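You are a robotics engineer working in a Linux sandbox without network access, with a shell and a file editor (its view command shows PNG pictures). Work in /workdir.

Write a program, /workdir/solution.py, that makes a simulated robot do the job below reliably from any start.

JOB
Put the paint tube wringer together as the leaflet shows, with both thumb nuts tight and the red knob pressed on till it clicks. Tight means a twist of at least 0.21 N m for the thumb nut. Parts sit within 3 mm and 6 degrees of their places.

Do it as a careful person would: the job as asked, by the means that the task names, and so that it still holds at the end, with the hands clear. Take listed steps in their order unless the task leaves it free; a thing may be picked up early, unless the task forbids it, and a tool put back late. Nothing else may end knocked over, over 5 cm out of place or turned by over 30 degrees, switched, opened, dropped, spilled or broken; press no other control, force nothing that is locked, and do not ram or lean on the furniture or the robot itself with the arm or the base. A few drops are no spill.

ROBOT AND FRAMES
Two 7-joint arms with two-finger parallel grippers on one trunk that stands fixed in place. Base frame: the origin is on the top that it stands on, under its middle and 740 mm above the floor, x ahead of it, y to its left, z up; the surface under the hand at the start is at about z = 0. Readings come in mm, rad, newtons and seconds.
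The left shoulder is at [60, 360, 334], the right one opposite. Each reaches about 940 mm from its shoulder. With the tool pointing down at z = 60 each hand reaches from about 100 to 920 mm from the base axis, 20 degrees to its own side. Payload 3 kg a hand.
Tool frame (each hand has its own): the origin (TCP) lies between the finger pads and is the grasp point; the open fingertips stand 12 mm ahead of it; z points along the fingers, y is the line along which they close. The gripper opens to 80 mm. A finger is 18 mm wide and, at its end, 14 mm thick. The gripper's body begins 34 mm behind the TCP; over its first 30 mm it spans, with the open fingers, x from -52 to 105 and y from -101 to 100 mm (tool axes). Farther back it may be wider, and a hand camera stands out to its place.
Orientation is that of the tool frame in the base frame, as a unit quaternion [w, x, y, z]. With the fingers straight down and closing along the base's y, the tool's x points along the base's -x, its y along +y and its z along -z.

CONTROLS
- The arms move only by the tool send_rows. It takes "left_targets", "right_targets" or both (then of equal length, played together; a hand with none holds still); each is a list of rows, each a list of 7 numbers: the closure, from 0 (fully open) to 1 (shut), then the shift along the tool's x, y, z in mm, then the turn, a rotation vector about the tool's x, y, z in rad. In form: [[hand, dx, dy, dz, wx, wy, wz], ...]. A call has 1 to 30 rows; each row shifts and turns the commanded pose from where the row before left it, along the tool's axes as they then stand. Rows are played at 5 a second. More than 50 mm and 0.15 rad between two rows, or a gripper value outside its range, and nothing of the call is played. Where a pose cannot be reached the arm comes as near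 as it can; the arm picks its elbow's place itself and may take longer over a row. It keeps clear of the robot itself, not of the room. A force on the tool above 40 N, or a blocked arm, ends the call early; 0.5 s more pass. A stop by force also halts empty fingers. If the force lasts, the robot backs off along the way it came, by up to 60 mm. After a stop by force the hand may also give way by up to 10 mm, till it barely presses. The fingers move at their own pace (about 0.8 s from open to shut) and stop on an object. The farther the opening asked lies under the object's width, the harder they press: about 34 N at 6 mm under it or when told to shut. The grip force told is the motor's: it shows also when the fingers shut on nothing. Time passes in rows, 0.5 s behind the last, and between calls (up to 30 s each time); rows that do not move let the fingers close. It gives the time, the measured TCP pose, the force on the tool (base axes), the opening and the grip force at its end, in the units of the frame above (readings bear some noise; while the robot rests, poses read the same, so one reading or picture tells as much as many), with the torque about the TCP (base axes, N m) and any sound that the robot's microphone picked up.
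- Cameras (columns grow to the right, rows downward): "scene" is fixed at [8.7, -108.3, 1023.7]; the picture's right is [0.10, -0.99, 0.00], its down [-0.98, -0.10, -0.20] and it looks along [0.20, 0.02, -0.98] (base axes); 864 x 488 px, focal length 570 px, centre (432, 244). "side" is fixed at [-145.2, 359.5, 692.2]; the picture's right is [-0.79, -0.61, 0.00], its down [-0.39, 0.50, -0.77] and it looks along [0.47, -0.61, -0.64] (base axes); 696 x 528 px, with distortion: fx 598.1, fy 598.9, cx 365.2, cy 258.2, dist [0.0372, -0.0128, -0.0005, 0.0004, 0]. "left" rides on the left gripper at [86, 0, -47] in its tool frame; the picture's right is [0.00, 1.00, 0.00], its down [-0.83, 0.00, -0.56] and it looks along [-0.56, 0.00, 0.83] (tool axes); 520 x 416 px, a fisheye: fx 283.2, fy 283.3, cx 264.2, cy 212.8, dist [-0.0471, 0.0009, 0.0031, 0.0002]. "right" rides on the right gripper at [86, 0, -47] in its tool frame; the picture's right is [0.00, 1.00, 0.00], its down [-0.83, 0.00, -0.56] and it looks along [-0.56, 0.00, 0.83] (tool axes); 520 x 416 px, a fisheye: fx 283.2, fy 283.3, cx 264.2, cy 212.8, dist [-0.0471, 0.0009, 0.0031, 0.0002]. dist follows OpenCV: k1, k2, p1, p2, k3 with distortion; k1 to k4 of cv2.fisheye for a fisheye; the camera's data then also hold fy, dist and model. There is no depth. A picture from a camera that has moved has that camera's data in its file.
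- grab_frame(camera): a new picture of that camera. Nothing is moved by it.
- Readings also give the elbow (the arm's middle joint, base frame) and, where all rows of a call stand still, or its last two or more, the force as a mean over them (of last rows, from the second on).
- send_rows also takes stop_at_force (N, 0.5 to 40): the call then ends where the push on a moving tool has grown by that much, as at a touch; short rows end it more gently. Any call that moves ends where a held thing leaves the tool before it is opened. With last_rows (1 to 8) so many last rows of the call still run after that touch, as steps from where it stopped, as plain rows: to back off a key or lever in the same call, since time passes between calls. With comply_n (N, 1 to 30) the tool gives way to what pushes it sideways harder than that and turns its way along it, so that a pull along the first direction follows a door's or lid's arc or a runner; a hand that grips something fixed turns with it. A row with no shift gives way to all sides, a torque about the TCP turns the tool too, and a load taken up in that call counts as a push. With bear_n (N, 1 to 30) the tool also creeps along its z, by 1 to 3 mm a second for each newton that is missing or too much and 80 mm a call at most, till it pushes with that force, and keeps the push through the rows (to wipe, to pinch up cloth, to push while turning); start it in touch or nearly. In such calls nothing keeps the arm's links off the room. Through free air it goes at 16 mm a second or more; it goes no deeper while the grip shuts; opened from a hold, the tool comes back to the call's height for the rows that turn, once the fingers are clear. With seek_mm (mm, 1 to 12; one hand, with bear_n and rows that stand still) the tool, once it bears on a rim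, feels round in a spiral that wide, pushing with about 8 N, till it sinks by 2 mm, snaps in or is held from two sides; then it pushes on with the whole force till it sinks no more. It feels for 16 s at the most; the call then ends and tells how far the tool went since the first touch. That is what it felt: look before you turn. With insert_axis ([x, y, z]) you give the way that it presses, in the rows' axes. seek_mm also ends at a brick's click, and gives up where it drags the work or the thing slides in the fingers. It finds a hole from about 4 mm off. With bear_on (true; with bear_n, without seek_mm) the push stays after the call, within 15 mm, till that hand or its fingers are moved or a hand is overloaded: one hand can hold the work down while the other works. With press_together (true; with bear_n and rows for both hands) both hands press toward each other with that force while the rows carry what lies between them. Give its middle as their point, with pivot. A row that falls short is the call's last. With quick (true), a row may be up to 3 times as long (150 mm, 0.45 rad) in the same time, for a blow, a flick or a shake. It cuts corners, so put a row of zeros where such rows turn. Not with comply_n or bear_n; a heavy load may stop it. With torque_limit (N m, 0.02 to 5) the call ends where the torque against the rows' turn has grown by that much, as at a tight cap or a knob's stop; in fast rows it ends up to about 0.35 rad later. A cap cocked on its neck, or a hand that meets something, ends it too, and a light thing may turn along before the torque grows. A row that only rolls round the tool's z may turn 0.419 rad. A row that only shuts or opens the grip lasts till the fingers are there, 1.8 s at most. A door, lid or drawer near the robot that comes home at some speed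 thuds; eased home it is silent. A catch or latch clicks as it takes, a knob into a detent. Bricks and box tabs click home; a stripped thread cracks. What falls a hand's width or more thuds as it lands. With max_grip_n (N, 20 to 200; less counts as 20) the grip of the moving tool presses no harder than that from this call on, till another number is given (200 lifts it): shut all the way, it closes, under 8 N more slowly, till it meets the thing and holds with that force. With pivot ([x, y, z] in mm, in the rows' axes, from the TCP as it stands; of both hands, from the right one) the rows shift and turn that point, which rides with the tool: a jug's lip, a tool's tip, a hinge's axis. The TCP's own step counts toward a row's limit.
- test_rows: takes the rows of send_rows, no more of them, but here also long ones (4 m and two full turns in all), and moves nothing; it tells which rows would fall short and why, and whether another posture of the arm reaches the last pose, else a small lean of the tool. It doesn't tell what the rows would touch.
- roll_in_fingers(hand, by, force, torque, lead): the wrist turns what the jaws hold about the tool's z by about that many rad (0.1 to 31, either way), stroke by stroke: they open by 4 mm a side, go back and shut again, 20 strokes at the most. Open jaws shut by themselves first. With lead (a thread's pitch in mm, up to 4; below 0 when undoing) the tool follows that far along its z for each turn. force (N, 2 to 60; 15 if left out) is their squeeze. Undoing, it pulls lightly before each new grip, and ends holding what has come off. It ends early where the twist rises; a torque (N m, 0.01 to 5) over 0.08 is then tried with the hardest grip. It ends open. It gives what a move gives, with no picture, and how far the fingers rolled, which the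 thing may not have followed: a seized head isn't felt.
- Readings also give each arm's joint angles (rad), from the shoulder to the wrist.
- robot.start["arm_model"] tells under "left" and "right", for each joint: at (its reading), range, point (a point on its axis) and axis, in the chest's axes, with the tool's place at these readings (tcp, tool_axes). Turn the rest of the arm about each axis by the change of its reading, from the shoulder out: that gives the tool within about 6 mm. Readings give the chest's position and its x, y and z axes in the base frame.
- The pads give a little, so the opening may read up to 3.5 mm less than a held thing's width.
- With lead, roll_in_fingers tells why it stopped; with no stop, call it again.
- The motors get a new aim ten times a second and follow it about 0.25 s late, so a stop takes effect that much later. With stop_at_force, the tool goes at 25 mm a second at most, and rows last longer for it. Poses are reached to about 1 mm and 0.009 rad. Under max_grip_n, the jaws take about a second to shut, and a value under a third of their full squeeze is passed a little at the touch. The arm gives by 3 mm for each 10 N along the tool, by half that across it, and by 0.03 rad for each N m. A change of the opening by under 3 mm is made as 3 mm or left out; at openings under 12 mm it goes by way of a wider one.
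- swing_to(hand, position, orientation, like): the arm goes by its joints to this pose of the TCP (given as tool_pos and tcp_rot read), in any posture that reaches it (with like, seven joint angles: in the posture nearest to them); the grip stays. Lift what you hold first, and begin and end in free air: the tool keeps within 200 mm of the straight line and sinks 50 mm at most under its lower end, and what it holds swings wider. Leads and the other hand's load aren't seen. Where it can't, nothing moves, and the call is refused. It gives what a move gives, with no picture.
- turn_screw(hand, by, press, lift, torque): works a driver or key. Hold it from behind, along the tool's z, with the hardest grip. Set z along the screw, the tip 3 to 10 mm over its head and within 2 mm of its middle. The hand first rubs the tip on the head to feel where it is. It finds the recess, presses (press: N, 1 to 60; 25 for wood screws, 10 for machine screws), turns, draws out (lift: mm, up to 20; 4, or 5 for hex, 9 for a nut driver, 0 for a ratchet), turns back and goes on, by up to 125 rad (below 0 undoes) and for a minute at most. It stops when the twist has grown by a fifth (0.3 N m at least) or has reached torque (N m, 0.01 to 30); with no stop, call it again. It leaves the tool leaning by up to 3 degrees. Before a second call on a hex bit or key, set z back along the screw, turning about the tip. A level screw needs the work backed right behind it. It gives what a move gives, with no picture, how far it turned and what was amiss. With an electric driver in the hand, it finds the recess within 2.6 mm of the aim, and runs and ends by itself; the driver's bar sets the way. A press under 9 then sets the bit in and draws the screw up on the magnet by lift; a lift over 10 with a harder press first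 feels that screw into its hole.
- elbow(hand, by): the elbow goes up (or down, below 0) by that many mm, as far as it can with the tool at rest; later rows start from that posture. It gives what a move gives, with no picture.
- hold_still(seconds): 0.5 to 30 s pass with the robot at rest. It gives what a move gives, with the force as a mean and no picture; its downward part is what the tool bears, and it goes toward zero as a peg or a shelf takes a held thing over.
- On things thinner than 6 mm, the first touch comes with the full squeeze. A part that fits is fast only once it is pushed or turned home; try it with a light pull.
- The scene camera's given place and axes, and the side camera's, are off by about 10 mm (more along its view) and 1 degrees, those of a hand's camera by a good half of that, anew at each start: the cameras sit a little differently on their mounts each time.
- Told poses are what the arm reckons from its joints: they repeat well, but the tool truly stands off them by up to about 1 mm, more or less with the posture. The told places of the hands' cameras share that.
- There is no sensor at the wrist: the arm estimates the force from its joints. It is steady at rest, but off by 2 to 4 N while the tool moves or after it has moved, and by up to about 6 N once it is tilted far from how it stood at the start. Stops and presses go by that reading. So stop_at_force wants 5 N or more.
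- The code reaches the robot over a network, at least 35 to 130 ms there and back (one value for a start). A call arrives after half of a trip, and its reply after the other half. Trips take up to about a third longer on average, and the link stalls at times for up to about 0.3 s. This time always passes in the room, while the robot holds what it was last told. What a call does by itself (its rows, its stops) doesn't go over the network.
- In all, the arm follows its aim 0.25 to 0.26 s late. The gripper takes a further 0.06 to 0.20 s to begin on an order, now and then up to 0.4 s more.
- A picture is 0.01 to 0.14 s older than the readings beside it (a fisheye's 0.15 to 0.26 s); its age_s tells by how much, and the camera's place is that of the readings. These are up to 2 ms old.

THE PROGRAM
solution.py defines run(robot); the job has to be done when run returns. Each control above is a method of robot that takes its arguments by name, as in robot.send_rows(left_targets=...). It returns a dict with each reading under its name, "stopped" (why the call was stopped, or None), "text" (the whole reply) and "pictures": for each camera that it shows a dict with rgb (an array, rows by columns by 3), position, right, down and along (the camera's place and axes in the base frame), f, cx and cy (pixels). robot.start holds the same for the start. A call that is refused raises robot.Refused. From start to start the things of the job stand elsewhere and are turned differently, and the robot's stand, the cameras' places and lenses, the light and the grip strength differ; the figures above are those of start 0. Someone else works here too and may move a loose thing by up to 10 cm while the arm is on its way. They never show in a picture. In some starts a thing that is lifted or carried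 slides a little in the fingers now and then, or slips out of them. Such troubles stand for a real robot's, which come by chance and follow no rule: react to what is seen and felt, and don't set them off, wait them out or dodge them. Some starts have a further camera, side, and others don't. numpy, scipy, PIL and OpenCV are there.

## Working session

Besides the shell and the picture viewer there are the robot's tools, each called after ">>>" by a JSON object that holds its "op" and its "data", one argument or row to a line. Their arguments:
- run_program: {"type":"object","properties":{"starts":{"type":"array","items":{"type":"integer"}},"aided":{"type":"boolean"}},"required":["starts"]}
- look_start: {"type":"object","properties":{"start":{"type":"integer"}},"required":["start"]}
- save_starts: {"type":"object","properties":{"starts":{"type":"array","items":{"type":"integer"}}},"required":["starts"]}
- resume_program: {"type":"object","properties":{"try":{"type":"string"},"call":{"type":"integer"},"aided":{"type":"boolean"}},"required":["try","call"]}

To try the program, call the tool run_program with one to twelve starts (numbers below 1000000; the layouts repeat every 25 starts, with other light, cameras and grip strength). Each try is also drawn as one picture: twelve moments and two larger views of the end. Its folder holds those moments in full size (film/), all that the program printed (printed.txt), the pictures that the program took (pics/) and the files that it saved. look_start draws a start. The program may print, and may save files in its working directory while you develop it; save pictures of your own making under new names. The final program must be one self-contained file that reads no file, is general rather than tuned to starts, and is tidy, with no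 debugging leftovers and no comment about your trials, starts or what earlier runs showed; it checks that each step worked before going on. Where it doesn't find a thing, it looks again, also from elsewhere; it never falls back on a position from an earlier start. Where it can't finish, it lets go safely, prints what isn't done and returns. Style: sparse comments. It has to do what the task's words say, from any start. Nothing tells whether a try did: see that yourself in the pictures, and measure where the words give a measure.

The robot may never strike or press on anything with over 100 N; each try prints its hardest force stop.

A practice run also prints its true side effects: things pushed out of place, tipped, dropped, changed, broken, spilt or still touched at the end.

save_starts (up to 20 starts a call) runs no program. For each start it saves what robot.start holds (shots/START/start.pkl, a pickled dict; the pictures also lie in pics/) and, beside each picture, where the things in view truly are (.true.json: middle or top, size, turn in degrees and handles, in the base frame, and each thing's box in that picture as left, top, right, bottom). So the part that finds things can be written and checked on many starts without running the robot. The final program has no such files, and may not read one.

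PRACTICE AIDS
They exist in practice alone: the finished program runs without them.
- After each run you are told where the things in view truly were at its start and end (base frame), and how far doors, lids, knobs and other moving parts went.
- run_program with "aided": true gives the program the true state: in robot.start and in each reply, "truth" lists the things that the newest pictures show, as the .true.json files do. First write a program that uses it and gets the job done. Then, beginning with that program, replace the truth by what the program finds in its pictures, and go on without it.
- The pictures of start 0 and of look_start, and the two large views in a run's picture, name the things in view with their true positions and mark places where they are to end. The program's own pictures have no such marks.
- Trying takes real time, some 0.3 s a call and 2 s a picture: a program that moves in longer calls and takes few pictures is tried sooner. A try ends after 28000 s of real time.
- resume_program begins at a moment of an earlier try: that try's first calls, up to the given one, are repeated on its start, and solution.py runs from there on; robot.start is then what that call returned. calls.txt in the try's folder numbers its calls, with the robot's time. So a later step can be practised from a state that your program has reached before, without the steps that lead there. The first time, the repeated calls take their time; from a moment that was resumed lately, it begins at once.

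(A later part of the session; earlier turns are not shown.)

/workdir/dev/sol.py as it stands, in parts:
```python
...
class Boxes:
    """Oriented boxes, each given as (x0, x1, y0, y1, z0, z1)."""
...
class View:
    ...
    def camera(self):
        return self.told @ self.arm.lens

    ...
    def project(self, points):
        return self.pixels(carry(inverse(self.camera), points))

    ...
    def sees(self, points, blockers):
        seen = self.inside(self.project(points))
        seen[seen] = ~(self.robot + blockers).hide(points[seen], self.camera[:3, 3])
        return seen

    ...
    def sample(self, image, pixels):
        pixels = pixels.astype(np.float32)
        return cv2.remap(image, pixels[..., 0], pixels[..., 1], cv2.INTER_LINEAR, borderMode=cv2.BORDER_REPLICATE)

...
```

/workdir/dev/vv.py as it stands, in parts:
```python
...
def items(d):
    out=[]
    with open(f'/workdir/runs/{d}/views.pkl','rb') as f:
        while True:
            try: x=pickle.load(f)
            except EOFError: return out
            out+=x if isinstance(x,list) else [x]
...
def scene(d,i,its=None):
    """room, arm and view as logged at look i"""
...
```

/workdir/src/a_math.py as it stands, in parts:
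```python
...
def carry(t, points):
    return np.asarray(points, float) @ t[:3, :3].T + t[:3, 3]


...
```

```bash
cd /workdir; cat dev/r_log.py dev/res.sh dev/build.sh dev/s.py; grep -n "step\|not\|Fail" runs/019_start20/printed.txt | cut -c1-200 | head -40; grep -n -i "stopped\|force" runs/019_start20/log.txt | cut -c1-260 | grep -v "stop_at_force" | head -20
```

```text
import pickle as _pickle, os as _os, time as _time
_views = []
def _logged(self, arm):
    reply = self.robot.hold_still(seconds=0.5)
    for each in self.room.arms: each.read(reply)
    o = self.robot.grab_frame(camera=arm.side); pic = o['pictures'][arm.side]
    r = self.room
    state = dict(lens=arm.lens, frame=r.frame, leaflet=r.leaflet, cradle=r.cradle, chock=r.chock, span=r.span, parts=[(p.kind.name, p.place, p.mounted) for p in r.parts],
                 held=arm.held and r.parts.index(arm.held), in_hand=getattr(arm, 'in_hand', None))
    with open('views.pkl', 'ab') as f:
        _pickle.dump((pic, {k: v for k, v in reply.items() if k != 'pictures'}, o.get('truth'), arm.side, state), f)
    _views.append(0); print(f'#{len(_views) - 1}', end=' ')
    return View(pic, arm, self.room.other(arm))
Scout.look = _logged

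class _Spy:
    def __init__(self, robot): self.robot, self.start, self.Refused, self.n = robot, robot.start, robot.Refused, 0
    def __getattr__(self, name):
        def call(**k):
            try: r = getattr(self.robot, name)(**k)
            except self.Refused as e:
                print('R', end=' ')
                with open('log.txt', 'a') as f: print('REFUSED', name, k, e, file=f)
                raise
            self.n += 1
            with open('log.txt', 'a') as f: print(self.n, name, str(k)[-250:], '\n   ', ' | '.join(l for l in r.get('text', '').split('\n') if not l.startswith(('chest', 'left_' if k.get('hand', 'left' if 'left_targets' in k else '') != 'left' else 'right_'))), file=f)
            return r
        return call

_KINDS = {k.name: k for k, _ in STEPS}
class _P(_pickle.Pickler):
    def persistent_id(self, o):
        return o.name if isinstance(o, Kind) else 'robot' if isinstance(o, _Spy) else 'C:' + o.__name__ if isinstance(o, type) and globals().get(o.__name__) is o and o.__module__ == __name__ else None
class _U(_pickle.Unpickler):
    def persistent_load(self, i): return self.spy if i == 'robot' else globals()[i[2:]] if i.startswith('C:') else _KINDS[i]
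_step = Job.step
def _saved(self, kind, seat):
    i = next(i for i, s in enumerate(STEPS) if s[1] is seat)
    with open(f'state{i}.pkl', 'wb') as f: _P(f).dump(self)
    print(f'[step {i} call {self.robot.n}]', end=' ')
    return _step(self, kind, seat)
Job.step = _saved
_run = run
def run(robot):
    np.set_printoptions(suppress=True)
    spy = _Spy(robot)
    if not _os.path.exists('/workdir/dev/resume.txt'): return _run(spy)
    d, i, n = open('/workdir/dev/resume.txt').read().split(); spy.n = int(n)
    with open(f'/workdir/runs/{d}/state{i}.pkl', 'rb') as f:
        u = _U(f); u.spy = spy; job = u.load()
    r = spy.hold_still(seconds=0.5)
    for a in job.room.arms: a.read(r)
    for kind, seat in STEPS[int(i):]: job.step(kind, seat)
    job.park(job.right)
#!/bin/bash
# res.sh TRY STEP CALL | res.sh (fresh)
cd /workdir; if [ -n "$1" ]; then echo "$1 $2 $3" > dev/resume.txt; else rm -f dev/resume.txt; fi; dev/build.sh dev/r_log.py
#!/bin/bash
# usage: build.sh [extra.py]  -> solution.py ; always writes dev/sol.py
cd /workdir; cat src/*.py > dev/sol.py; cat dev/sol.py $1 > solution.py
from vv import *
import sys
d=sys.argv[1]; its=items(d); ims=[]
for i in sys.argv[2:]:
    i=int(i); room,A,v=scene(d,i,its)
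    th=[(FRAME_SHAPE,room.frame)]+[(p.kind.shape,v.tool@A.in_hand if p is A.held else p.place) for p in room.parts]
    im=overlay(v,th,int(520*1.5),(0,0,520,416)); cv2.putText(im,str(i),(5,25),0,.8,(255,255,0),2); ims.append(im)
cam.save('a',cam.grid(ims,2))
50:[step 0 call 320] long roller right direct 8.3 at 664.8
57:[step 1 call 358] short roller right direct 6.7 at 719.2
64:[step 2 call 397] brass block right direct 5.8 at 770.2
71:[step 3 call 432] brass block right direct 5.4 at 810.8
73:the brass block is not where it was
103:[step 4 call 659] bridge plate right shift 11.6 at 1184.2
115:[step 5 call 721] thumb nut right direct 7.8 at 1268.4
117:the thumb nut is not where it was
461:  File "solution.py", line 1592, in step
465:    raise Failed(f'no {kind.name} is in sight')
466:<run_path>.Failed: no thumb nut is in sight
468:During handling of the above exception, another exception occurred:
476:    if not _os.path.exists('/workdir/dev/resume.txt'): return _run(spy)
479:    job.step(kind, seat)
482:    return _step(self, kind, seat)
483:  File "solution.py", line 1598, in step
503:>  - src is not a numpy array, neither a scalar
2:    clock: 1.2 | left_tool_pos: [526.6, -92.5, 389.8] | left_tcp_rot: [0.0, 0.0, 1.0, 0.0] | left_wrist_force: [0.1, 2.8, -0.5] | left_moment: [-0.19, 0.14, -0.13] | left_gripper_width: 79.9 | left_finger_force: 0.1 | left_joint angles: [0.602, 0.297, 0.197,
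4:    clock: 2.9 | left_tool_pos: [548.3, 339.3, 455.2] | left_tcp_rot: [0.017, -0.187, 0.981, 0.051] | left_wrist_force: [-0.5, 0.2, 0.8] | left_moment: [-0.16, -0.05, -0.19] | left_gripper_width: 79.9 | left_finger_force: 0.0 | left_joint angles: [0.127, -0.
6:    clock: 5.3 | left_tool_pos: [312.9, 571.5, 420.0] | left_tcp_rot: [0.0, -0.34, 0.94, 0.0] | left_wrist_force: [-0.4, 1.6, 0.1] | left_moment: [-0.2, -0.07, -0.01] | left_gripper_width: 79.9 | left_finger_force: 0.0 | left_joint angles: [-0.349, -0.766, -
8:    clock: 9.9 | right_tool_pos: [252.6, -589.9, 304.7] | right_tcp_rot: [-0.036, 0.934, 0.341, 0.097] | right_wrist_force: [-0.7, -2.1, -0.1] | right_moment: [0.06, -0.05, -0.05] | right_gripper_width: 79.9 | right_finger_force: 0.1 | right_joint angles: [-
10:    clock: 10.9 | right_tool_pos: [252.6, -590.0, 304.6] | right_tcp_rot: [-0.037, 0.934, 0.341, 0.098] | right_wrist_force: [-0.5, -2.2, -0.2] | right_mean force: [-0.68, -2.18, -0.11] | right_moment: [0.07, -0.04, -0.06] | right_gripper_width: 79.9 | righ
14:    clock: 13.1 | right_tool_pos: [359.5, -359.9, 305.2] | right_tcp_rot: [-0.071, 0.703, 0.704, 0.075] | right_wrist_force: [0.8, -0.5, -1.2] | right_moment: [0.04, -0.01, -0.05] | right_gripper_width: 79.9 | right_finger_force: 0.1 | right_joint angles: [
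16:    clock: 14.1 | right_tool_pos: [359.5, -360.3, 305.0] | right_tcp_rot: [-0.072, 0.704, 0.703, 0.075] | right_wrist_force: [0.6, -0.5, -1.2] | right_mean force: [0.75, -0.5, -1.21] | right_moment: [0.04, -0.03, -0.06] | right_gripper_width: 79.9 | right_f
20:    clock: 16.4 | right_tool_pos: [252.8, -130.1, 305.1] | right_tcp_rot: [-0.099, 0.339, 0.935, 0.035] | right_wrist_force: [0.5, 0.6, -1.1] | right_moment: [0.03, 0.03, 0.01] | right_gripper_width: 79.9 | right_finger_force: 0.1 | right_joint angles: [0.5
22:    clock: 17.5 | right_tool_pos: [253.0, -130.2, 305.0] | right_tcp_rot: [-0.099, 0.339, 0.935, 0.035] | right_wrist_force: [0.7, 0.5, -1.5] | right_mean force: [0.58, 0.45, -1.35] | right_moment: [0.02, 0.05, 0.0] | right_gripper_width: 79.9 | right_finge
26:    clock: 21.7 | right_tool_pos: [253.0, -130.2, 304.9] | right_tcp_rot: [0.036, 0.935, -0.339, 0.099] | right_wrist_force: [-0.3, -1.8, -0.2] | right_moment: [0.06, -0.07, 0.09] | right_gripper_width: 79.9 | right_finger_force: 0.1 | right_joint angles: [
28:    clock: 22.8 | right_tool_pos: [253.0, -130.2, 304.9] | right_tcp_rot: [0.036, 0.935, -0.339, 0.099] | right_wrist_force: [-0.2, -1.9, 0.1] | right_mean force: [-0.26, -1.95, -0.08] | right_moment: [0.08, -0.06, 0.08] | right_gripper_width: 79.9 | right_
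32:    clock: 24.9 | right_tool_pos: [359.3, -360.1, 304.7] | right_tcp_rot: [0.073, 0.703, -0.703, 0.074] | right_wrist_force: [-0.1, 0.8, -0.9] | right_moment: [-0.21, 0.07, 0.08] | right_gripper_width: 79.9 | right_finger_force: 0.1 | right_joint angles: [0
34:    clock: 26.1 | right_tool_pos: [359.4, -359.9, 304.7] | right_tcp_rot: [0.074, 0.704, -0.702, 0.075] | right_wrist_force: [-0.4, 0.9, -0.8] | right_mean force: [-0.19, 1.0, -0.73] | right_moment: [-0.21, 0.05, 0.08] | right_gripper_width: 79.9 | right_fi
38:    clock: 28.3 | right_tool_pos: [252.6, -589.4, 304.9] | right_tcp_rot: [-0.099, -0.34, 0.935, -0.034] | right_wrist_force: [1.0, -0.1, -0.2] | right_moment: [-0.03, 0.05, 0.09] | right_gripper_width: 79.9 | right_finger_force: 0.1 | right_joint angles: [
40:    clock: 29.3 | right_tool_pos: [253.0, -589.2, 304.9] | right_tcp_rot: [-0.1, -0.341, 0.934, -0.035] | right_wrist_force: [1.1, -0.1, -0.3] | right_mean force: [0.93, -0.1, -0.4] | right_moment: [-0.03, 0.06, 0.09] | right_gripper_width: 79.9 | right_fin
44:    clock: 35.9 | right_tool_pos: [287.8, -198.3, 176.8] | right_tcp_rot: [0.123, 0.697, -0.696, 0.125] | right_wrist_force: [0.6, -1.8, -0.2] | right_moment: [0.04, 0.05, 0.21] | right_gripper_width: 79.9 | right_finger_force: 0.1 | right_joint angles: [1.
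46:    clock: 36.9 | right_tool_pos: [287.9, -198.4, 176.9] | right_tcp_rot: [0.122, 0.696, -0.696, 0.125] | right_wrist_force: [0.4, -1.9, -0.2] | right_mean force: [0.51, -1.91, -0.2] | right_moment: [0.05, 0.03, 0.21] | right_gripper_width: 79.9 | right_fin
50:    clock: 39.0 | right_tool_pos: [332.3, -243.1, 177.1] | right_tcp_rot: [-0.173, 0.003, 0.985, 0.0] | right_wrist_force: [1.0, 1.1, -1.6] | right_moment: [-0.21, 0.23, 0.05] | right_gripper_width: 79.9 | right_finger_force: 0.2 | right_joint angles: [1.18
52:    clock: 40.1 | right_tool_pos: [332.2, -242.9, 177.0] | right_tcp_rot: [-0.173, 0.001, 0.985, 0.0] | right_wrist_force: [0.8, 1.2, -1.6] | right_mean force: [0.76, 1.15, -1.6] | right_moment: [-0.22, 0.21, 0.06] | right_gripper_width: 79.9 | right_finger
56:    clock: 46.3 | right_tool_pos: [287.9, -198.8, 177.1] | right_tcp_rot: [0.123, 0.696, 0.697, -0.122] | right_wrist_force: [-0.8, -2.1, -0.7] | right_moment: [0.02, 0.02, 0.16] | right_gripper_width: 79.9 | right_finger_force: 0.0 | right_joint angles: [1
```

View /workdir/runs/019_start20/film.png

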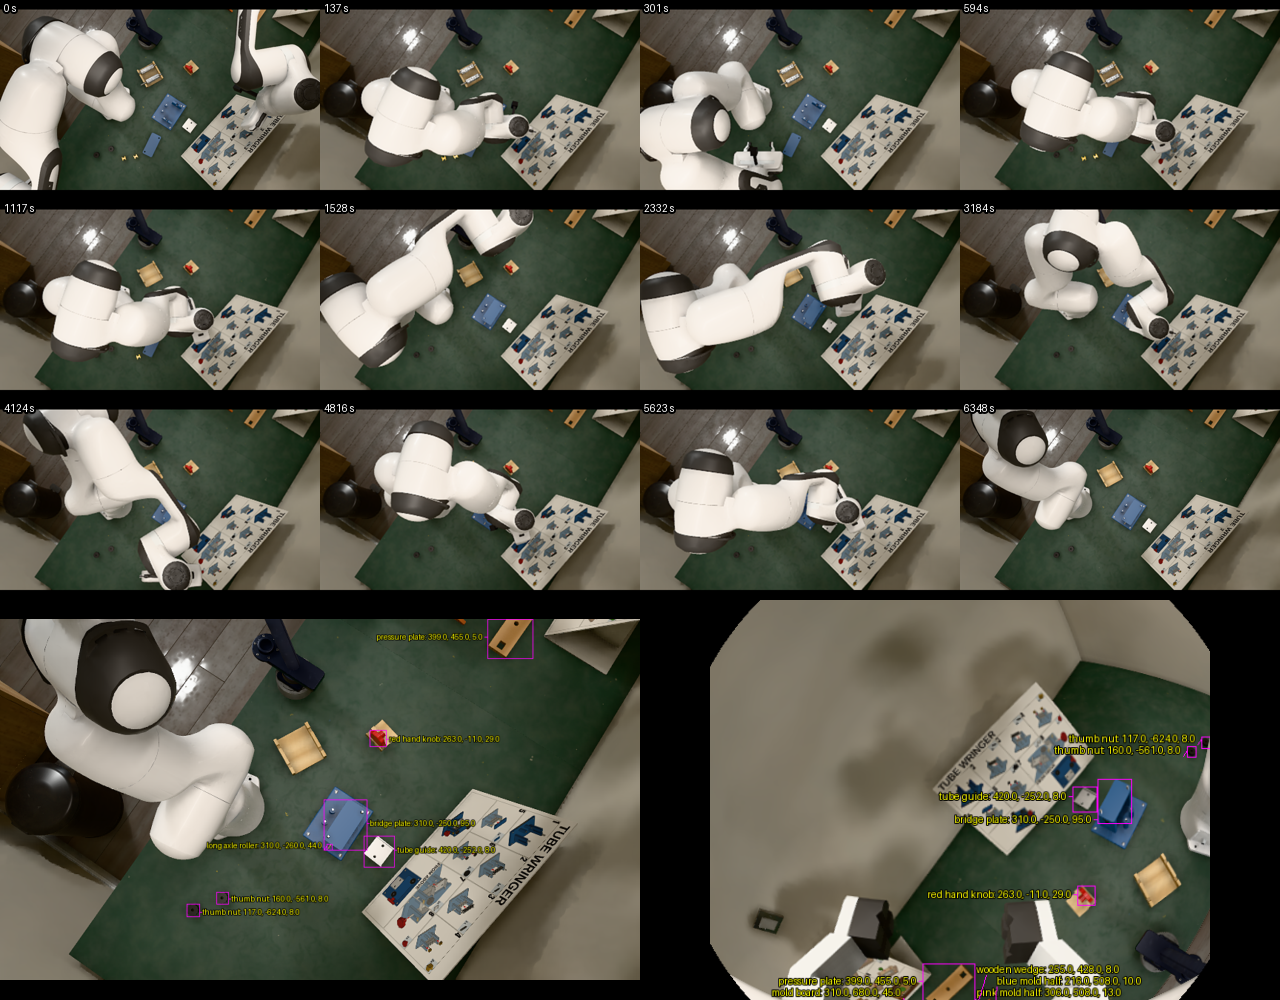

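```bash
cd /workdir; sed -n 100,125p runs/019_start20/printed.txt | cut -c1-220; grep -n "stopped\|Stopped" runs/019_start20/log.txt | cut -c1-100 | head; grep -n REFUSED runs/019_start20/log.txt | cut -c1-600 | awk 'NR<4 || NR%10==0' | head -12; cat dev/vv.py dev/cam.py; cd dev; python s.py 019_start20 25 26 110 $(grep -A1 "step 5" ../runs/019_start20/printed.txt | grep -o "^#[0-9]*" | tr -d '#')
```

```text
#165   in hand: 0.87 [-0.1 -0.4  0.4] [0.3 0.5 0.4] width 16.5  frame: 0.72 [0.5 0.5 0.7]
  in: False [ 0.6 -0.1  0.2] [ 1.2 -4.4  1.4]
#166   seated: 0.93 [0.9 0.  0.4] 1.5
[step 4 call 659] bridge plate right shift 11.6 at 1184.2
#167   above: 0.95 [ 0.18  1.04  0.37  0.    0.   -0.  ]
#168   down: 0.90 [-0.06  0.04  1.05  0.02  0.01 -0.  ]
#169   in hand: 0.87 [0.2 1.  0.2] [-0.1 -0.1 -0.4] width 51.2  put down [-0.3  0.8  1. ] [ 350. -446.    0.]
#170   lies: 0.96 [ 0.37 -0.34  1.25  0.    0.   -0.01]
bridge plate right direct 2.8 at 1224.5
#171   above: 0.95 [ 0.43  1.03  0.01 -0.    0.   -0.  ]
#172   down: 0.93 [ 0.15  0.06  0.44  0.   -0.    0.  ]
#173   in hand: 0.89 [ 0.  -0.8  0.4] [-0.4  0.2 -0. ] width 51.2  frame: 0.85 [ 0.1 -0.1 -0. ]
#174   in hand: 0.89 [ 0.5 -0.7  0.4] [-0.4  0.2 -0. ] width 51.2  frame: 0.90 [ 0.3 -0.1  0.1]
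  in: True [ 0.2 -0.7  0.6] [ 0.8 -0.1  2.3]
#175   seated: 0.78 [ 0.5 -0.9  1.5] 0.8
[step 5 call 721] thumb nut right direct 7.8 at 1268.4
#176   above: 0.21 [ 1.14  0.27 -0.04  0.   -0.    0.  ]
the thumb nut is not where it was
#177 #178 #179 tube guide [(0.54, 420.0, -250.0), (0.49, 424.0, -228.0)]
#180 #181   examined [0.72]
thumb nut [(0.63, 116.0, -624.0), (0.54, 159.0, -560.0), (0.54, 428.0, -240.0)]
#182 #183   examined [0.14]
#184 #185   examined [0.15]
#186 #187   examined [0.26]
thumb nut [(0.63, 116.0, -624.0), (0.54, 159.0, -560.0), (0.54, 428.0, -240.0)]
#188 #189   examined [0.11]
1363:    clock: 1206.4 | right_tool_pos: [349.6, -445.9, 16.3] | right_tcp_rot: [0.005, -0.498, 0.86
1433:    clock: 1253.2 | right_tool_pos: [310.3, -252.8, 107.5] | right_tcp_rot: [-0.095, 0.7, 0.702
5874:    clock: 5710.1 | right_tool_pos: [13.8, -796.7, 408.9] | right_tcp_rot: [-0.445, -0.037, 0.8
675:REFUSED swing_to {'hand': 'right', 'position': [359.51551489108795, -128.16203589024596, 143.8393555433945], 'orientation': [0.15827069726244564, -0.5572078455433531, 0.8046176777550247, -0.13061468484479538], 'like': [0.29955174739211265, -0.13453520210126343, 0.29004422189837664, 2.8488243962571396, -1.1671291815608411, 0.23556358589973814, 0.5034395940020427]} it found no way there; nothing moved
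676:REFUSED swing_to {'hand': 'right', 'position': [238.23952946894025, -79.62831431298696, 116.0487686454972], 'orientation': [-0.14272322801866869, 0.967534166563889, -0.19331041743033447, 0.07835048964978959], 'like': [0.5232758736960563, -0.02176760105063172, 0.1980221109491883, 2.82091219812857, -1.9080645907804206, -0.05521820705013092, -0.10778020299897861]} it found no way there; nothing moved
761:REFUSED swing_to {'hand': 'right', 'position': [309.4469258197173, -250.27864127408944, 119.56097787009338], 'orientation': [-0.0020431643805990224, 0.7085765150102746, 0.7056182140868522, -0.004252505624834666], 'like': [1.2963981988995892, 0.20925319173300583, -0.9979302486039865, 2.5892247520325626, -2.7532359747113313, -0.47815773287833463, -1.6077399999999984]} it found no way there; nothing moved
5842:REFUSED swing_to {'hand': 'right', 'position': [55.055439519436646, -127.62438881006057, 798.1490458323555], 'orientation': [0.007879740645515759, 0.11469638835299675, 0.8007635863165945, 0.587843794741021], 'like': [0.6712218105832448, -1.350750372381444, 0.15162404343664826, 2.224591966574613, 0.8110097163478873, 1.1403788537685495, 1.2075230581993184]} it found no way there; nothing moved
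5910:REFUSED swing_to {'hand': 'right', 'position': [121.74197788213155, -45.56327767348952, 653.3290987269811], 'orientation': [0.610099236739565, 0.42772549680600536, 0.6487307524706964, -0.15484906041258478], 'like': [-0.25581028529960137, -1.4669400000000001, 0.90816189201325, 1.8999743880733437, -0.23890018302771243, 1.7695533735961542, 1.3511302798540403]} it found no way there; nothing moved
5926:REFUSED swing_to {'hand': 'right', 'position': [192.86153619342713, 1.8078439435379323, 587.8128571156947], 'orientation': [0.5255623690588721, 0.40562067240171307, 0.7282296697178708, -0.17011059488523553], 'like': [0.03475638021551271, -0.6578735351856931, 1.1860855422275534, 1.8246962215217524, -0.5456717630601089, 1.9467491456919754, 1.906216536918138]} it found no way there; nothing moved
5936:REFUSED swing_to {'hand': 'right', 'position': [172.10539465688487, -27.030042893339214, 617.7582141943647], 'orientation': [0.5172215477167195, 0.3420237822581207, 0.7452462867072047, -0.2451725414814918], 'like': [0.23127713725709442, -0.5242294460875225, 1.1188192331275637, 1.7967190401340862, -0.6951808623653826, 2.139942546633879, 1.7707797530690663]} it found no way there; nothing moved
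5946:REFUSED swing_to {'hand': 'right', 'position': [179.96964122271675, -16.393606917413337, 613.7773374274128], 'orientation': [0.5626596859076407, 0.4408195980405584, 0.6855796917194806, -0.1381037513592494], 'like': [0.10591348643665888, -0.6928911452447561, 1.1295053211628805, 1.8413956218456924, -0.613720144220066, 1.974922718821062, 1.9845848602258136]} it found no way there; nothing moved
5956:REFUSED swing_to {'hand': 'right', 'position': [166.2785346702134, -40.43613960068214, 565.7421006282399], 'orientation': [0.47225820608165153, 0.4697412517679371, 0.7115938584089514, -0.22349390114876275], 'like': [0.020150660434801543, -0.7823886177947947, 1.126192451627244, 1.882074418361196, -0.3810262820074978, 2.0589832342826084, 1.8931174371614636]} it found no way there; nothing moved
5966:REFUSED swing_to {'hand': 'right', 'position': [-21.737677309261585, 211.54475510011844, 791.5669668423297], 'orientation': [0.4424022060214823, 0.14511750970343495, 0.7956270554290935, 0.3875548801834771], 'like': [0.08352413738671119, -0.5557608689934908, 1.351071238741892, 1.2736576718234982, -0.5013374174788119, 1.2671545043504708, 1.951078780466184]} it found no way there; nothing moved
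5980:REFUSED swing_to {'hand': 'right', 'position': [90.43490838376383, 57.604142021485075, 706.6064751959927], 'orientation': [-0.0959381026408892, 0.7452234255393596, -0.48618125412647395, 0.4461678099382087], 'like': [0.2871899075768559, -0.2983836557995557, 1.3186771855914325, 1.3387877815856122, -0.711150023100728, 2.12868625270977, -0.7551239529728786]} it found no way there; nothing moved
5992:REFUSED swing_to {'hand': 'right', 'position': [-308.66114251187616, 56.14179999313694, 614.7111201824024], 'orientation': [0.0357131505053789, 0.4176793109164782, 0.8723404234802374, 0.25157652846725576], 'like': [1.0399067976973988, 0.09936549829070135, 1.5382149102622706, 1.4029523289612293, -0.6204965947365195, 1.7170961628611265, -2.910249057991755]} it found no way there; nothing moved
from lay import *
import cam
def items(d):
    out=[]
    with open(f'/workdir/runs/{d}/views.pkl','rb') as f:
        while True:
            try: x=pickle.load(f)
            except EOFError: return out
            out+=x if isinstance(x,list) else [x]
def load(d,s=None):
    s=int(d.split('start')[1])%25; room=layout(s); out=[]
    for item in items(d):
        pic,r=item[:2]; A,B=room.arms[::1 if len(item)<4 or item[3]=='right' else -1]; A.read(r); B.read(r); out.append(View(pic,A,B))
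    return room,out
KINDS={k.name:k for k in KN.values()}
def scene(d,i,its=None):
    """room, arm and view as logged at look i"""
    pic,r,truth,side,st=(its or items(d))[i]; room=layout(int(d.split('start')[1])%25)
    A,B=room.arms[::1 if side=='right' else -1]; A.read(r); B.read(r); A.lens=st['lens']
    for k in ('frame','leaflet','cradle','chock','span'): setattr(room,k,st[k])
    room.parts=[]
    for n,p,m in st['parts']: room.parts.append(Part(KINDS[n],p)); room.parts[-1].mounted=m
    A.held=None if st['held'] is None else room.parts[st['held']]; A.in_hand=st['in_hand']
    room.truth=[from_truth(t) for t in (truth or []) if t['name'] in KN]
    return room,A,View(pic,A,B)
def overlay(v,things,size=600,box=None,gam=.6,blockers=Boxes()):
    pts=[]
    for shape,place in things:
        idx=shape.facing(carry(inverse(place),v.camera[:3,3])); P=carry(place,shape.points[idx]); pts.append(v.project(P[v.sees(P,blockers)]))
    uv=np.concatenate(pts) if pts else np.zeros((0,2))
    if box is None: lo=np.maximum(pts[0].min(0)-20,0).astype(int); hi=np.minimum(pts[0].max(0)+20,[520,416]).astype(int)
    else: lo,hi=np.array(box[:2]),np.array(box[2:])
    k=size/(hi-lo).max(); im=cv2.resize((255*(v.rgb/255.)**gam).astype(np.uint8)[lo[1]:hi[1],lo[0]:hi[0]],None,fx=k,fy=k,interpolation=cv2.INTER_CUBIC)
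    for a in uv: cv2.circle(im,tuple(np.round(((a-lo+.5)*k-.5)*16).astype(int)),14,(255,0,255),-1,cv2.LINE_AA,4)
    return im
import numpy as np, cv2, pickle
def project(c,P):
    P=np.asarray(P,float)-c['position']
    x=P@c['right'];y=P@c['down'];z=P@c['along']
    if c.get('model')=='fisheye':
        r=np.hypot(x,y); t=np.arctan2(r,z); k=c['dist']; t2=t*t
        d=t*(1+t2*(k[0]+t2*(k[1]+t2*(k[2]+t2*k[3]))))/np.maximum(r,1e-9)
        return np.stack([c['f']*x*d+c['cx'],c['fy']*y*d+c['cy']],-1)
    return np.stack([c['f']*x/z+c['cx'],c['f']*y/z+c['cy']],-1)
def plane(c,o,ex,ey,w,h,s):
    X,Y=np.meshgrid((np.arange(int(w*s))+.5)/s-w/2,(np.arange(int(h*s))+.5)/s-h/2)
    uv=project(c,np.asarray(o,float)+X[...,None]*np.asarray(ex)+Y[...,None]*np.asarray(ey)).astype(np.float32)
    return cv2.remap(c['rgb'],uv[...,0],uv[...,1],cv2.INTER_CUBIC)
def save(n,im): cv2.imwrite('/workdir/out/'+n+'.png',im[...,::-1] if im.ndim==3 else im)
def grid(ims,nc):
    h=max(i.shape[0] for i in ims); w=max(i.shape[1] for i in ims)
    W=np.zeros((h*((len(ims)+nc-1)//nc),w*nc,3),np.uint8)
    for k,i in enumerate(ims):
        if i.ndim==2: i=np.dstack([i]*3)
        W[k//nc*h:k//nc*h+i.shape[0],k%nc*w:k%nc*w+i.shape[1]]=i
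    return W
def virt(c,w,h,f,up=True,t=None):
    a=np.array(c['along']); r=np.array(c['right']); d=np.array(c['down'])
    if t is not None:
        a=np.asarray(t,float)-c['position']; a/=np.linalg.norm(a); r=r-a*(r@a); r/=np.linalg.norm(r); d=np.cross(a,r)
    sg=-1 if up else 1
    return plane(c,c['position']+a*100,sg*r,sg*d,w*100/f,h*100/f,f/100)
```

View /workdir/out/a.png

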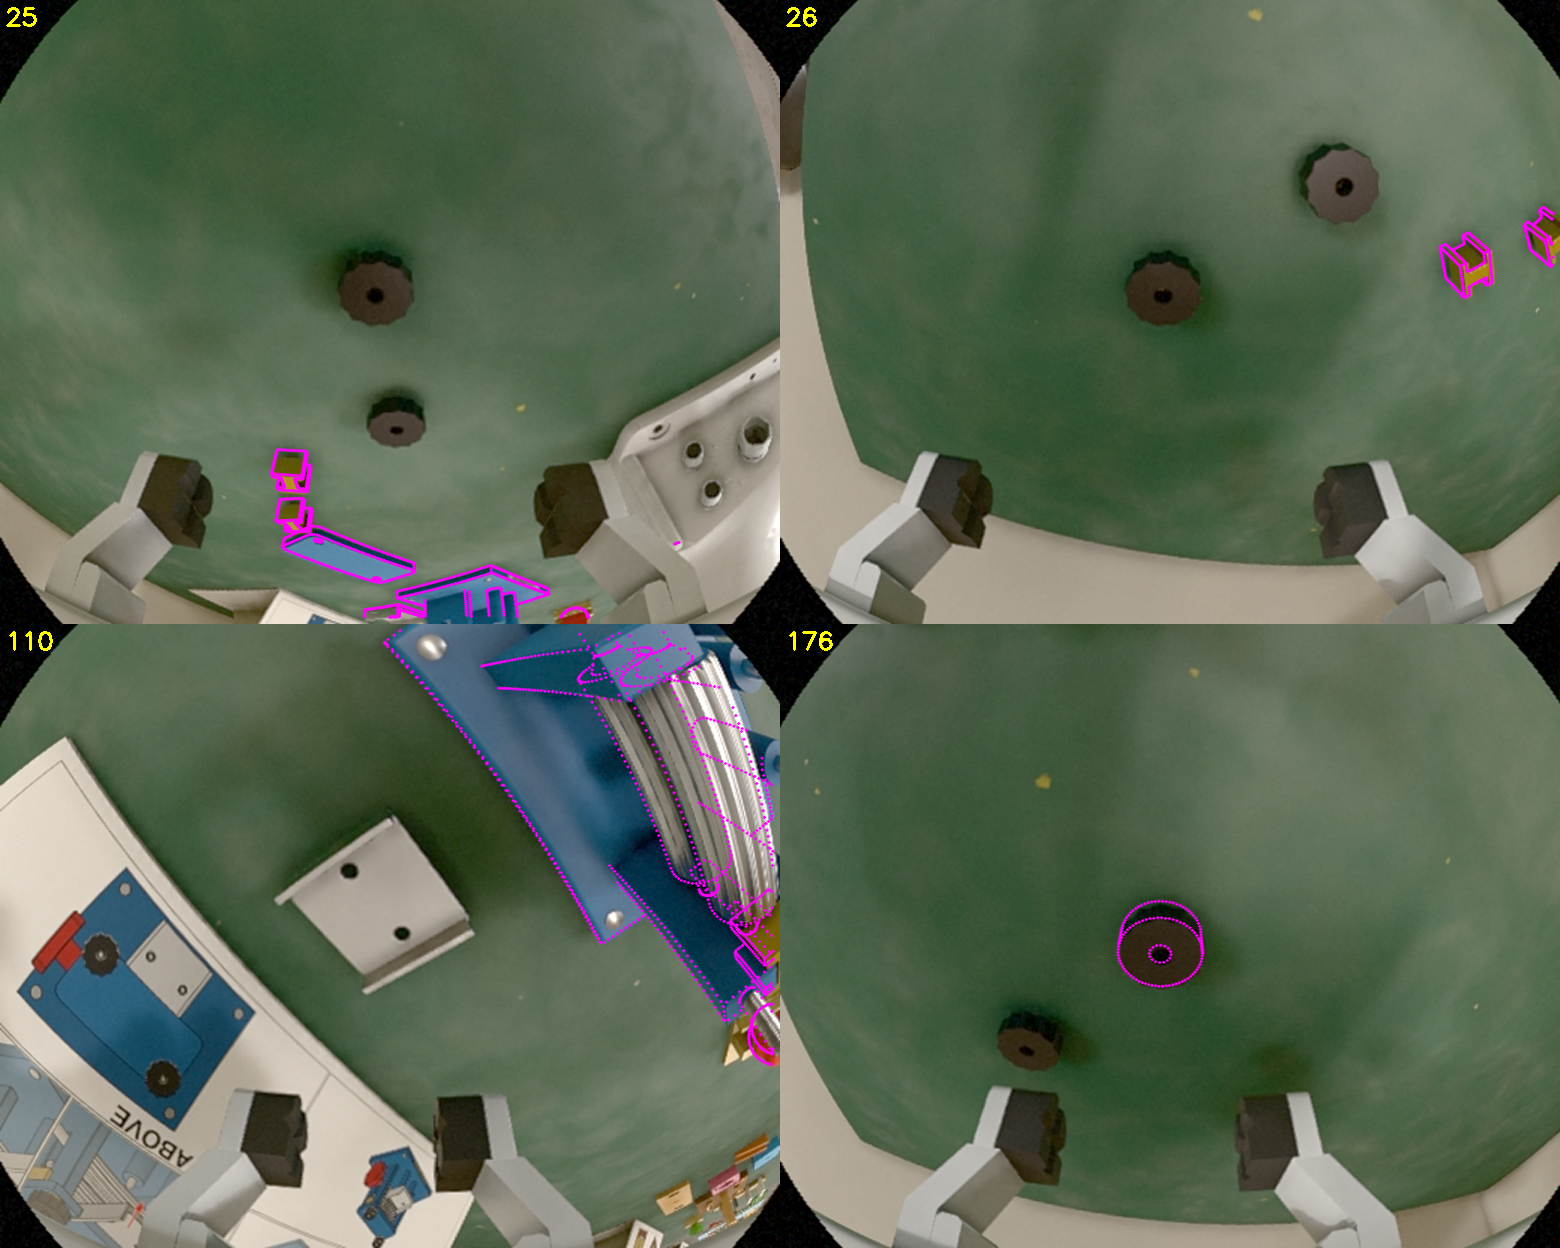

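```bash
cd /workdir; ls runs/*/views.pkl -la | awk '{print $5,$9}'; cat dev/lay.py | head -60; cat > dev/w1.py <<'E'
from vv import *
import sys
np.set_printoptions(precision=2,suppress=True,linewidth=200)
d=sys.argv[1]; its=items(d)
for i in range(0,min(len(its),180),int(sys.argv[2])):
    room,A,v=scene(d,i,its)
    ch=v.chroma; yy,xx=np.mgrid[:416,:520]; ins=np.hypot(xx-260,yy-208)<265
    m=v.rgb[ins].astype(float).mean(0); mc=np.log(m[1]/m[::2])
    tab=ins&(ch[...,0]>0.12)&(ch[...,1]>-0.03)&(ch[...,1]<0.6)
    # finger pad dark
    P=carry(v.tool,[(9,s*(v.opening/2+y),z) for s in (1,-1) for y in (3,5,7) for z in (-3,0,3,6,9)])
    f=np.median(v.sample(ch,v.project(P)[None])[0],0)
    P=carry(v.tool,[(10,s*(v.opening/2+y),z) for s in (1,-1) for y in (14,16,18) for z in (-12,-15,-18)])
    g=np.median(v.sample(ch,v.project(P)[None])[0],0)
    s=''
    for p in room.truth:
        k,pl=(p.kind,p.place) if hasattr(p,'kind') else p
        c=carry(pl,k.shape.cores); c=c[v.sees(c,Boxes())]
        if len(c)>5 and np.linalg.norm(c[0]-v.camera[:3,3])<330: s+=f' {k.name[:5]}{np.median(v.sample(ch,v.project(c)[None])[0],0)}'
    print(i,'mean',mc,'table',np.median(ch[tab],0),round(tab.sum()/ins.sum(),2),'pad',f,'fing',g,s)
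E
cd dev; python w1.py 019_start20 5
```

```text
3932957 runs/008_start21/views.pkl
3926638 runs/008_start7/views.pkl
9186818 runs/009_start2/views.pkl
9186800 runs/010_start2/views.pkl
8529262 runs/011_start2/views.pkl
4603756 runs/015_start2/views.pkl
11190569 runs/016_start2/views.pkl
8557571 runs/017_start2/views.pkl
527187366 runs/019_start20/views.pkl
import json,glob,pickle,types
from sol import *
np.set_printoptions(precision=2,suppress=True,linewidth=200)
FR={0:(300,-150),1:(305,-355),2:(294,-246),3:(274,-264),4:(295,-343),5:(296.4,-249.5),6:(302,-372),7:(300,-176),8:(293,-245),9:(296,-360),10:(304,-240),11:(282,-406),12:(293,-351),13:(286,-266),14:(296,-246),15:(300,-359),16:(300,-349),17:(305,-360),18:(300,-230),19:(286,-330),20:(273,-247),21:(247,-405),22:(269,-145),23:(308,-354),24:(290,-384)}
KN={'long axle roller':LONG_ROLLER,'short axle roller':SHORT_ROLLER,'brass pressure block':BLOCK,'bridge plate':BRIDGE,'thumb nut':NUT,'tube guide':GUIDE,'red hand knob':KNOB}
def from_truth(t):
    k=KN[t['name']]; x,y,z=t['centre']
    if 'roller' in k.name: return k,shift(x,y,z)@spin(EZ,t['yaw'])@shift(y=9.5 if k is LONG_ROLLER else 0)
    if k is KNOB: return k,shift(x,y,z)@spin(EZ,t['yaw']-90)@shift(y=-1)
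    return k,shift(x,y,z-t['size'][2]/2)@spin(EZ,t['yaw']-90)
def things(s):
    th={}
    for f in glob.glob(f'/workdir/shots/{s%25}/pics/*.true.json'):
        for t in json.load(open(f))['things']: th[(t['name'],tuple(t['centre']))]=t
    return list(th.values())
def layout(s):
    d=pickle.load(open(f'/workdir/shots/{s}/start.pkl','rb')); rb=types.SimpleNamespace(start=d)
    arms=[Arm(rb,'right'),Arm(rb,'left')]; room=Room(arms)
    room.frame=shift(FR[s][0]+13.5,FR[s][1]); room.span=(-80,740,-780 if s in(0,7,22) else -880 if FR[s][1]>-300 else -980,200)
    room.leaflet=shift(480,-330); room.surveyed=True
    for t in things(s):
        if t['name'] in KN:
            k,p=from_truth(t); room.parts.append(Part(k,p))
            if k is KNOB: room.chock=p
            if k is SHORT_ROLLER: room.cradle=p@shift(28)
        elif t['name']=='wringer leaflet': room.leaflet=shift(*t['centre'][:2])@spin(EZ,t['yaw']+90)@shift(-96)
    return room
def park(arm):
    T=shift(400,250,400)@HAND_DOWN if arm.side=='left' else shift(330,-600,330)@spin(EZ,-40)@HAND_DOWN
    q=arm.chain.postures(T); arm.q=q[np.argmin(np.abs(q[:,2])+np.abs(q[:,4]))]; arm.tool=T
0 mean [0.07 0.28] table [0.28 0.41] 0.55 pad [-0.09  0.21] fing [-0.1   0.18] 
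5 mean [0.1  0.28] table [0.26 0.39] 0.59 pad [-0.06  0.61] fing [-0.05  0.16] 
10 mean [0.11 0.3 ] table [0.3  0.37] 0.59 pad [-0.15  0.46] fing [-0.03  0.07]  long [-0.07  0.13] short[-0.08  0.13] red k[-1.92  1.18]
15 mean [0.17 0.09] table [0.3  0.43] 0.41 pad [-0.07  0.19] fing [-0.02  0.06]  tube [-0.08  0.14]
20 mean [-0.02  0.25] table [0.26 0.37] 0.34 pad [-0.19  0.89] fing [-0.05  0.15] 
25 mean [0.27 0.39] table [0.3  0.41] 0.66 pad [-0.17  0.93] fing [-0.06  0.15]  brass[-0.14  2.25] brass[-0.12  1.87] thumb[-0.19  0.28] thumb[-0.3   0.45]
30 mean [0.16 0.12] table [0.3  0.42] 0.43 pad [-0.02  0.19] fing [-0.02  0.06]  tube [-0.08  0.16]
35 mean [0.16 0.1 ] table [0.27 0.4 ] 0.38 pad [-0.03  0.32] fing [-0.02  0.07]  tube [-0.08  0.12] red k[-1.77  1.15]
40 mean [0.08 0.19] table [0.22 0.34] 0.56 pad [-0.13  0.28] fing [-0.03  0.06] 
45 mean [0.15 0.1 ] table [0.29 0.42] 0.37 pad [0.03 0.31] fing [-0.02  0.08]  tube [-0.08  0.13]
50 mean [0.21 0.38] table [0.32 0.41] 0.62 pad [-0.02  0.27] fing [-0.01  0.06]  brass[-0.18  2.32] brass[-0.11  2.13] thumb[-0.16  0.18] thumb[-0.3   0.53]
55 mean [0.04 0.27] table [0.28 0.4 ] 0.45 pad [-0.25  0.98] fing [-0.08  0.17] 
60 mean [0.06 0.21] table [0.24 0.32] 0.51 pad [-0.22  0.7 ] fing [-0.05  0.11] 
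65 mean [0.16 0.1 ] table [0.27 0.4 ] 0.38 pad [-0.01  0.33] fing [-0.02  0.07]  tube [-0.08  0.12] red k[-1.63  0.9 ]
70 mean [0.13 0.12] table [0.31 0.44] 0.36 pad [-0.06  0.18] fing [-0.03  0.06]  bridg[ 0.78 -0.36] tube [-0.08  0.14]
75 mean [0.08 0.21] table [0.23 0.35] 0.43 pad [-0.14  0.52] fing [-0.04  0.08] 
80 mean [0.17 0.1 ] table [0.31 0.44] 0.39 pad [-0.06  0.23] fing [-0.02  0.05]  tube [-0.09  0.17]
85 mean [0.15 0.1 ] table [0.27 0.41] 0.37 pad [0.04 0.33] fing [-0.02  0.08]  tube [-0.08  0.15]
90 mean [0.12 0.13] table [0.29 0.43] 0.41 pad [-0.05  0.26] fing [-0.02  0.06]  tube [-0.08  0.12]
95 mean [0.14 0.14] table [0.26 0.37] 0.43 pad [-0.12  0.52] fing [-0.02  0.08]  long [ 0.47 -0.33] short[-0.18  0.3 ] tube [-0.08  0.13]
100 mean [0.2  0.13] table [0.26 0.37] 0.45 pad [-0.13  0.44] fing [-0.02  0.08]  long [-0.09  0.14] short[-0.07  0.09] tube [-0.08  0.15]
105 mean [0.14 0.2 ] table [0.22 0.32] 0.61 pad [-0.17  0.93] fing [-0.06  0.17]  long [ 0.59 -0.34] short[-0.07  0.1 ] brass[-0.22  1.06] bridg[ 0.77 -0.36] tube [-0.07  0.08] red k[-1.73  1.52]
110 mean [0.1  0.15] table [0.25 0.39] 0.34 pad [-0.08  0.54] fing [-0.02  0.08]  long [ 0.35 -0.31] short[-0.07  0.09] brass[-0.33  1.23] tube [-0.08  0.15] red k[-1.13  0.56]
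115 mean [0.09 0.31] table [0.29 0.44] 0.53 pad [-0.2   0.98] fing [-0.06  0.17] 
120 mean [0.1  0.15] table [0.26 0.39] 0.35 pad [-0.07  0.46] fing [-0.02  0.08]  long [-0.03  0.14] short[-0.23  0.36] brass[-0.34  2.28] tube [-0.08  0.12] red k[-0.93  0.51]
125 mean [0.11 0.13] table [0.3  0.42] 0.35 pad [-0.06  0.39] fing [-0.02  0.06]  long [ 1.63 -0.39] short[ 0.24 -0.25] bridg[ 0.77 -0.35] tube [-0.08  0.14]
130 mean [0.08 0.23] table [0.23 0.33] 0.6 pad [-0.11  0.25] fing [-0.03  0.06] 
135 mean [0.09 0.15] table [0.29 0.44] 0.39 pad [-0.06  0.4 ] fing [-0.02  0.06]  long [ 1.69 -0.41] short[ 0.2  -0.22] tube [-0.08  0.12]
140 mean [0.07 0.21] table [0.23 0.36] 0.4 pad [-0.12  0.42] fing [-0.04  0.07] 
145 mean [0.13 0.13] table [0.29 0.42] 0.36 pad [-0.1   0.42] fing [-0.02  0.06]  long [ 1.5  -0.37] short[ 0.34 -0.16] brass[-0.05  0.16] bridg[ 0.79 -0.36] tube [-0.09  0.16]
150 mean [0.01 0.27] table [0.28 0.41] 0.41 pad [-0.2   0.97] fing [-0.06  0.15] 
155 mean [0.03 0.21] table [0.23 0.3 ] 0.47 pad [-0.2   0.53] fing [-0.05  0.1 ] 
160 mean [0.1  0.16] table [0.26 0.4 ] 0.37 pad [-0.08  0.58] fing [-0.02  0.08]  long [ 0.36 -0.29] short[-0.11  0.13] tube [-0.08  0.12]
165 mean [0.15 0.18] table [0.22 0.35] 0.6 pad [-0.09  0.14] fing [-0.03  0.05]  long [-0.03  0.04] short[-0.07  0.08] brass[-0.33  2.08] brass[-0.33  2.15] bridg[ 0.74 -0.35]
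170 mean [0.38 0.36] table [0.26 0.42] 0.26 pad [-0.16  1.06] fing [-0.04  0.22]  bridg[ 1.42 -0.39] tube [0.01 0.3 ]
175 mean [0.16 0.12] table [0.23 0.34] 0.46 pad [-0.15  0.36] fing [-0.04  0.07]  long [ 0.96 -0.39] short[ 1.01 -0.39] brass[ 1.25 -0.41] brass[ 0.57 -0.34] bridg[ 1.11 -0.41] tube [-0.08  0.15]
```

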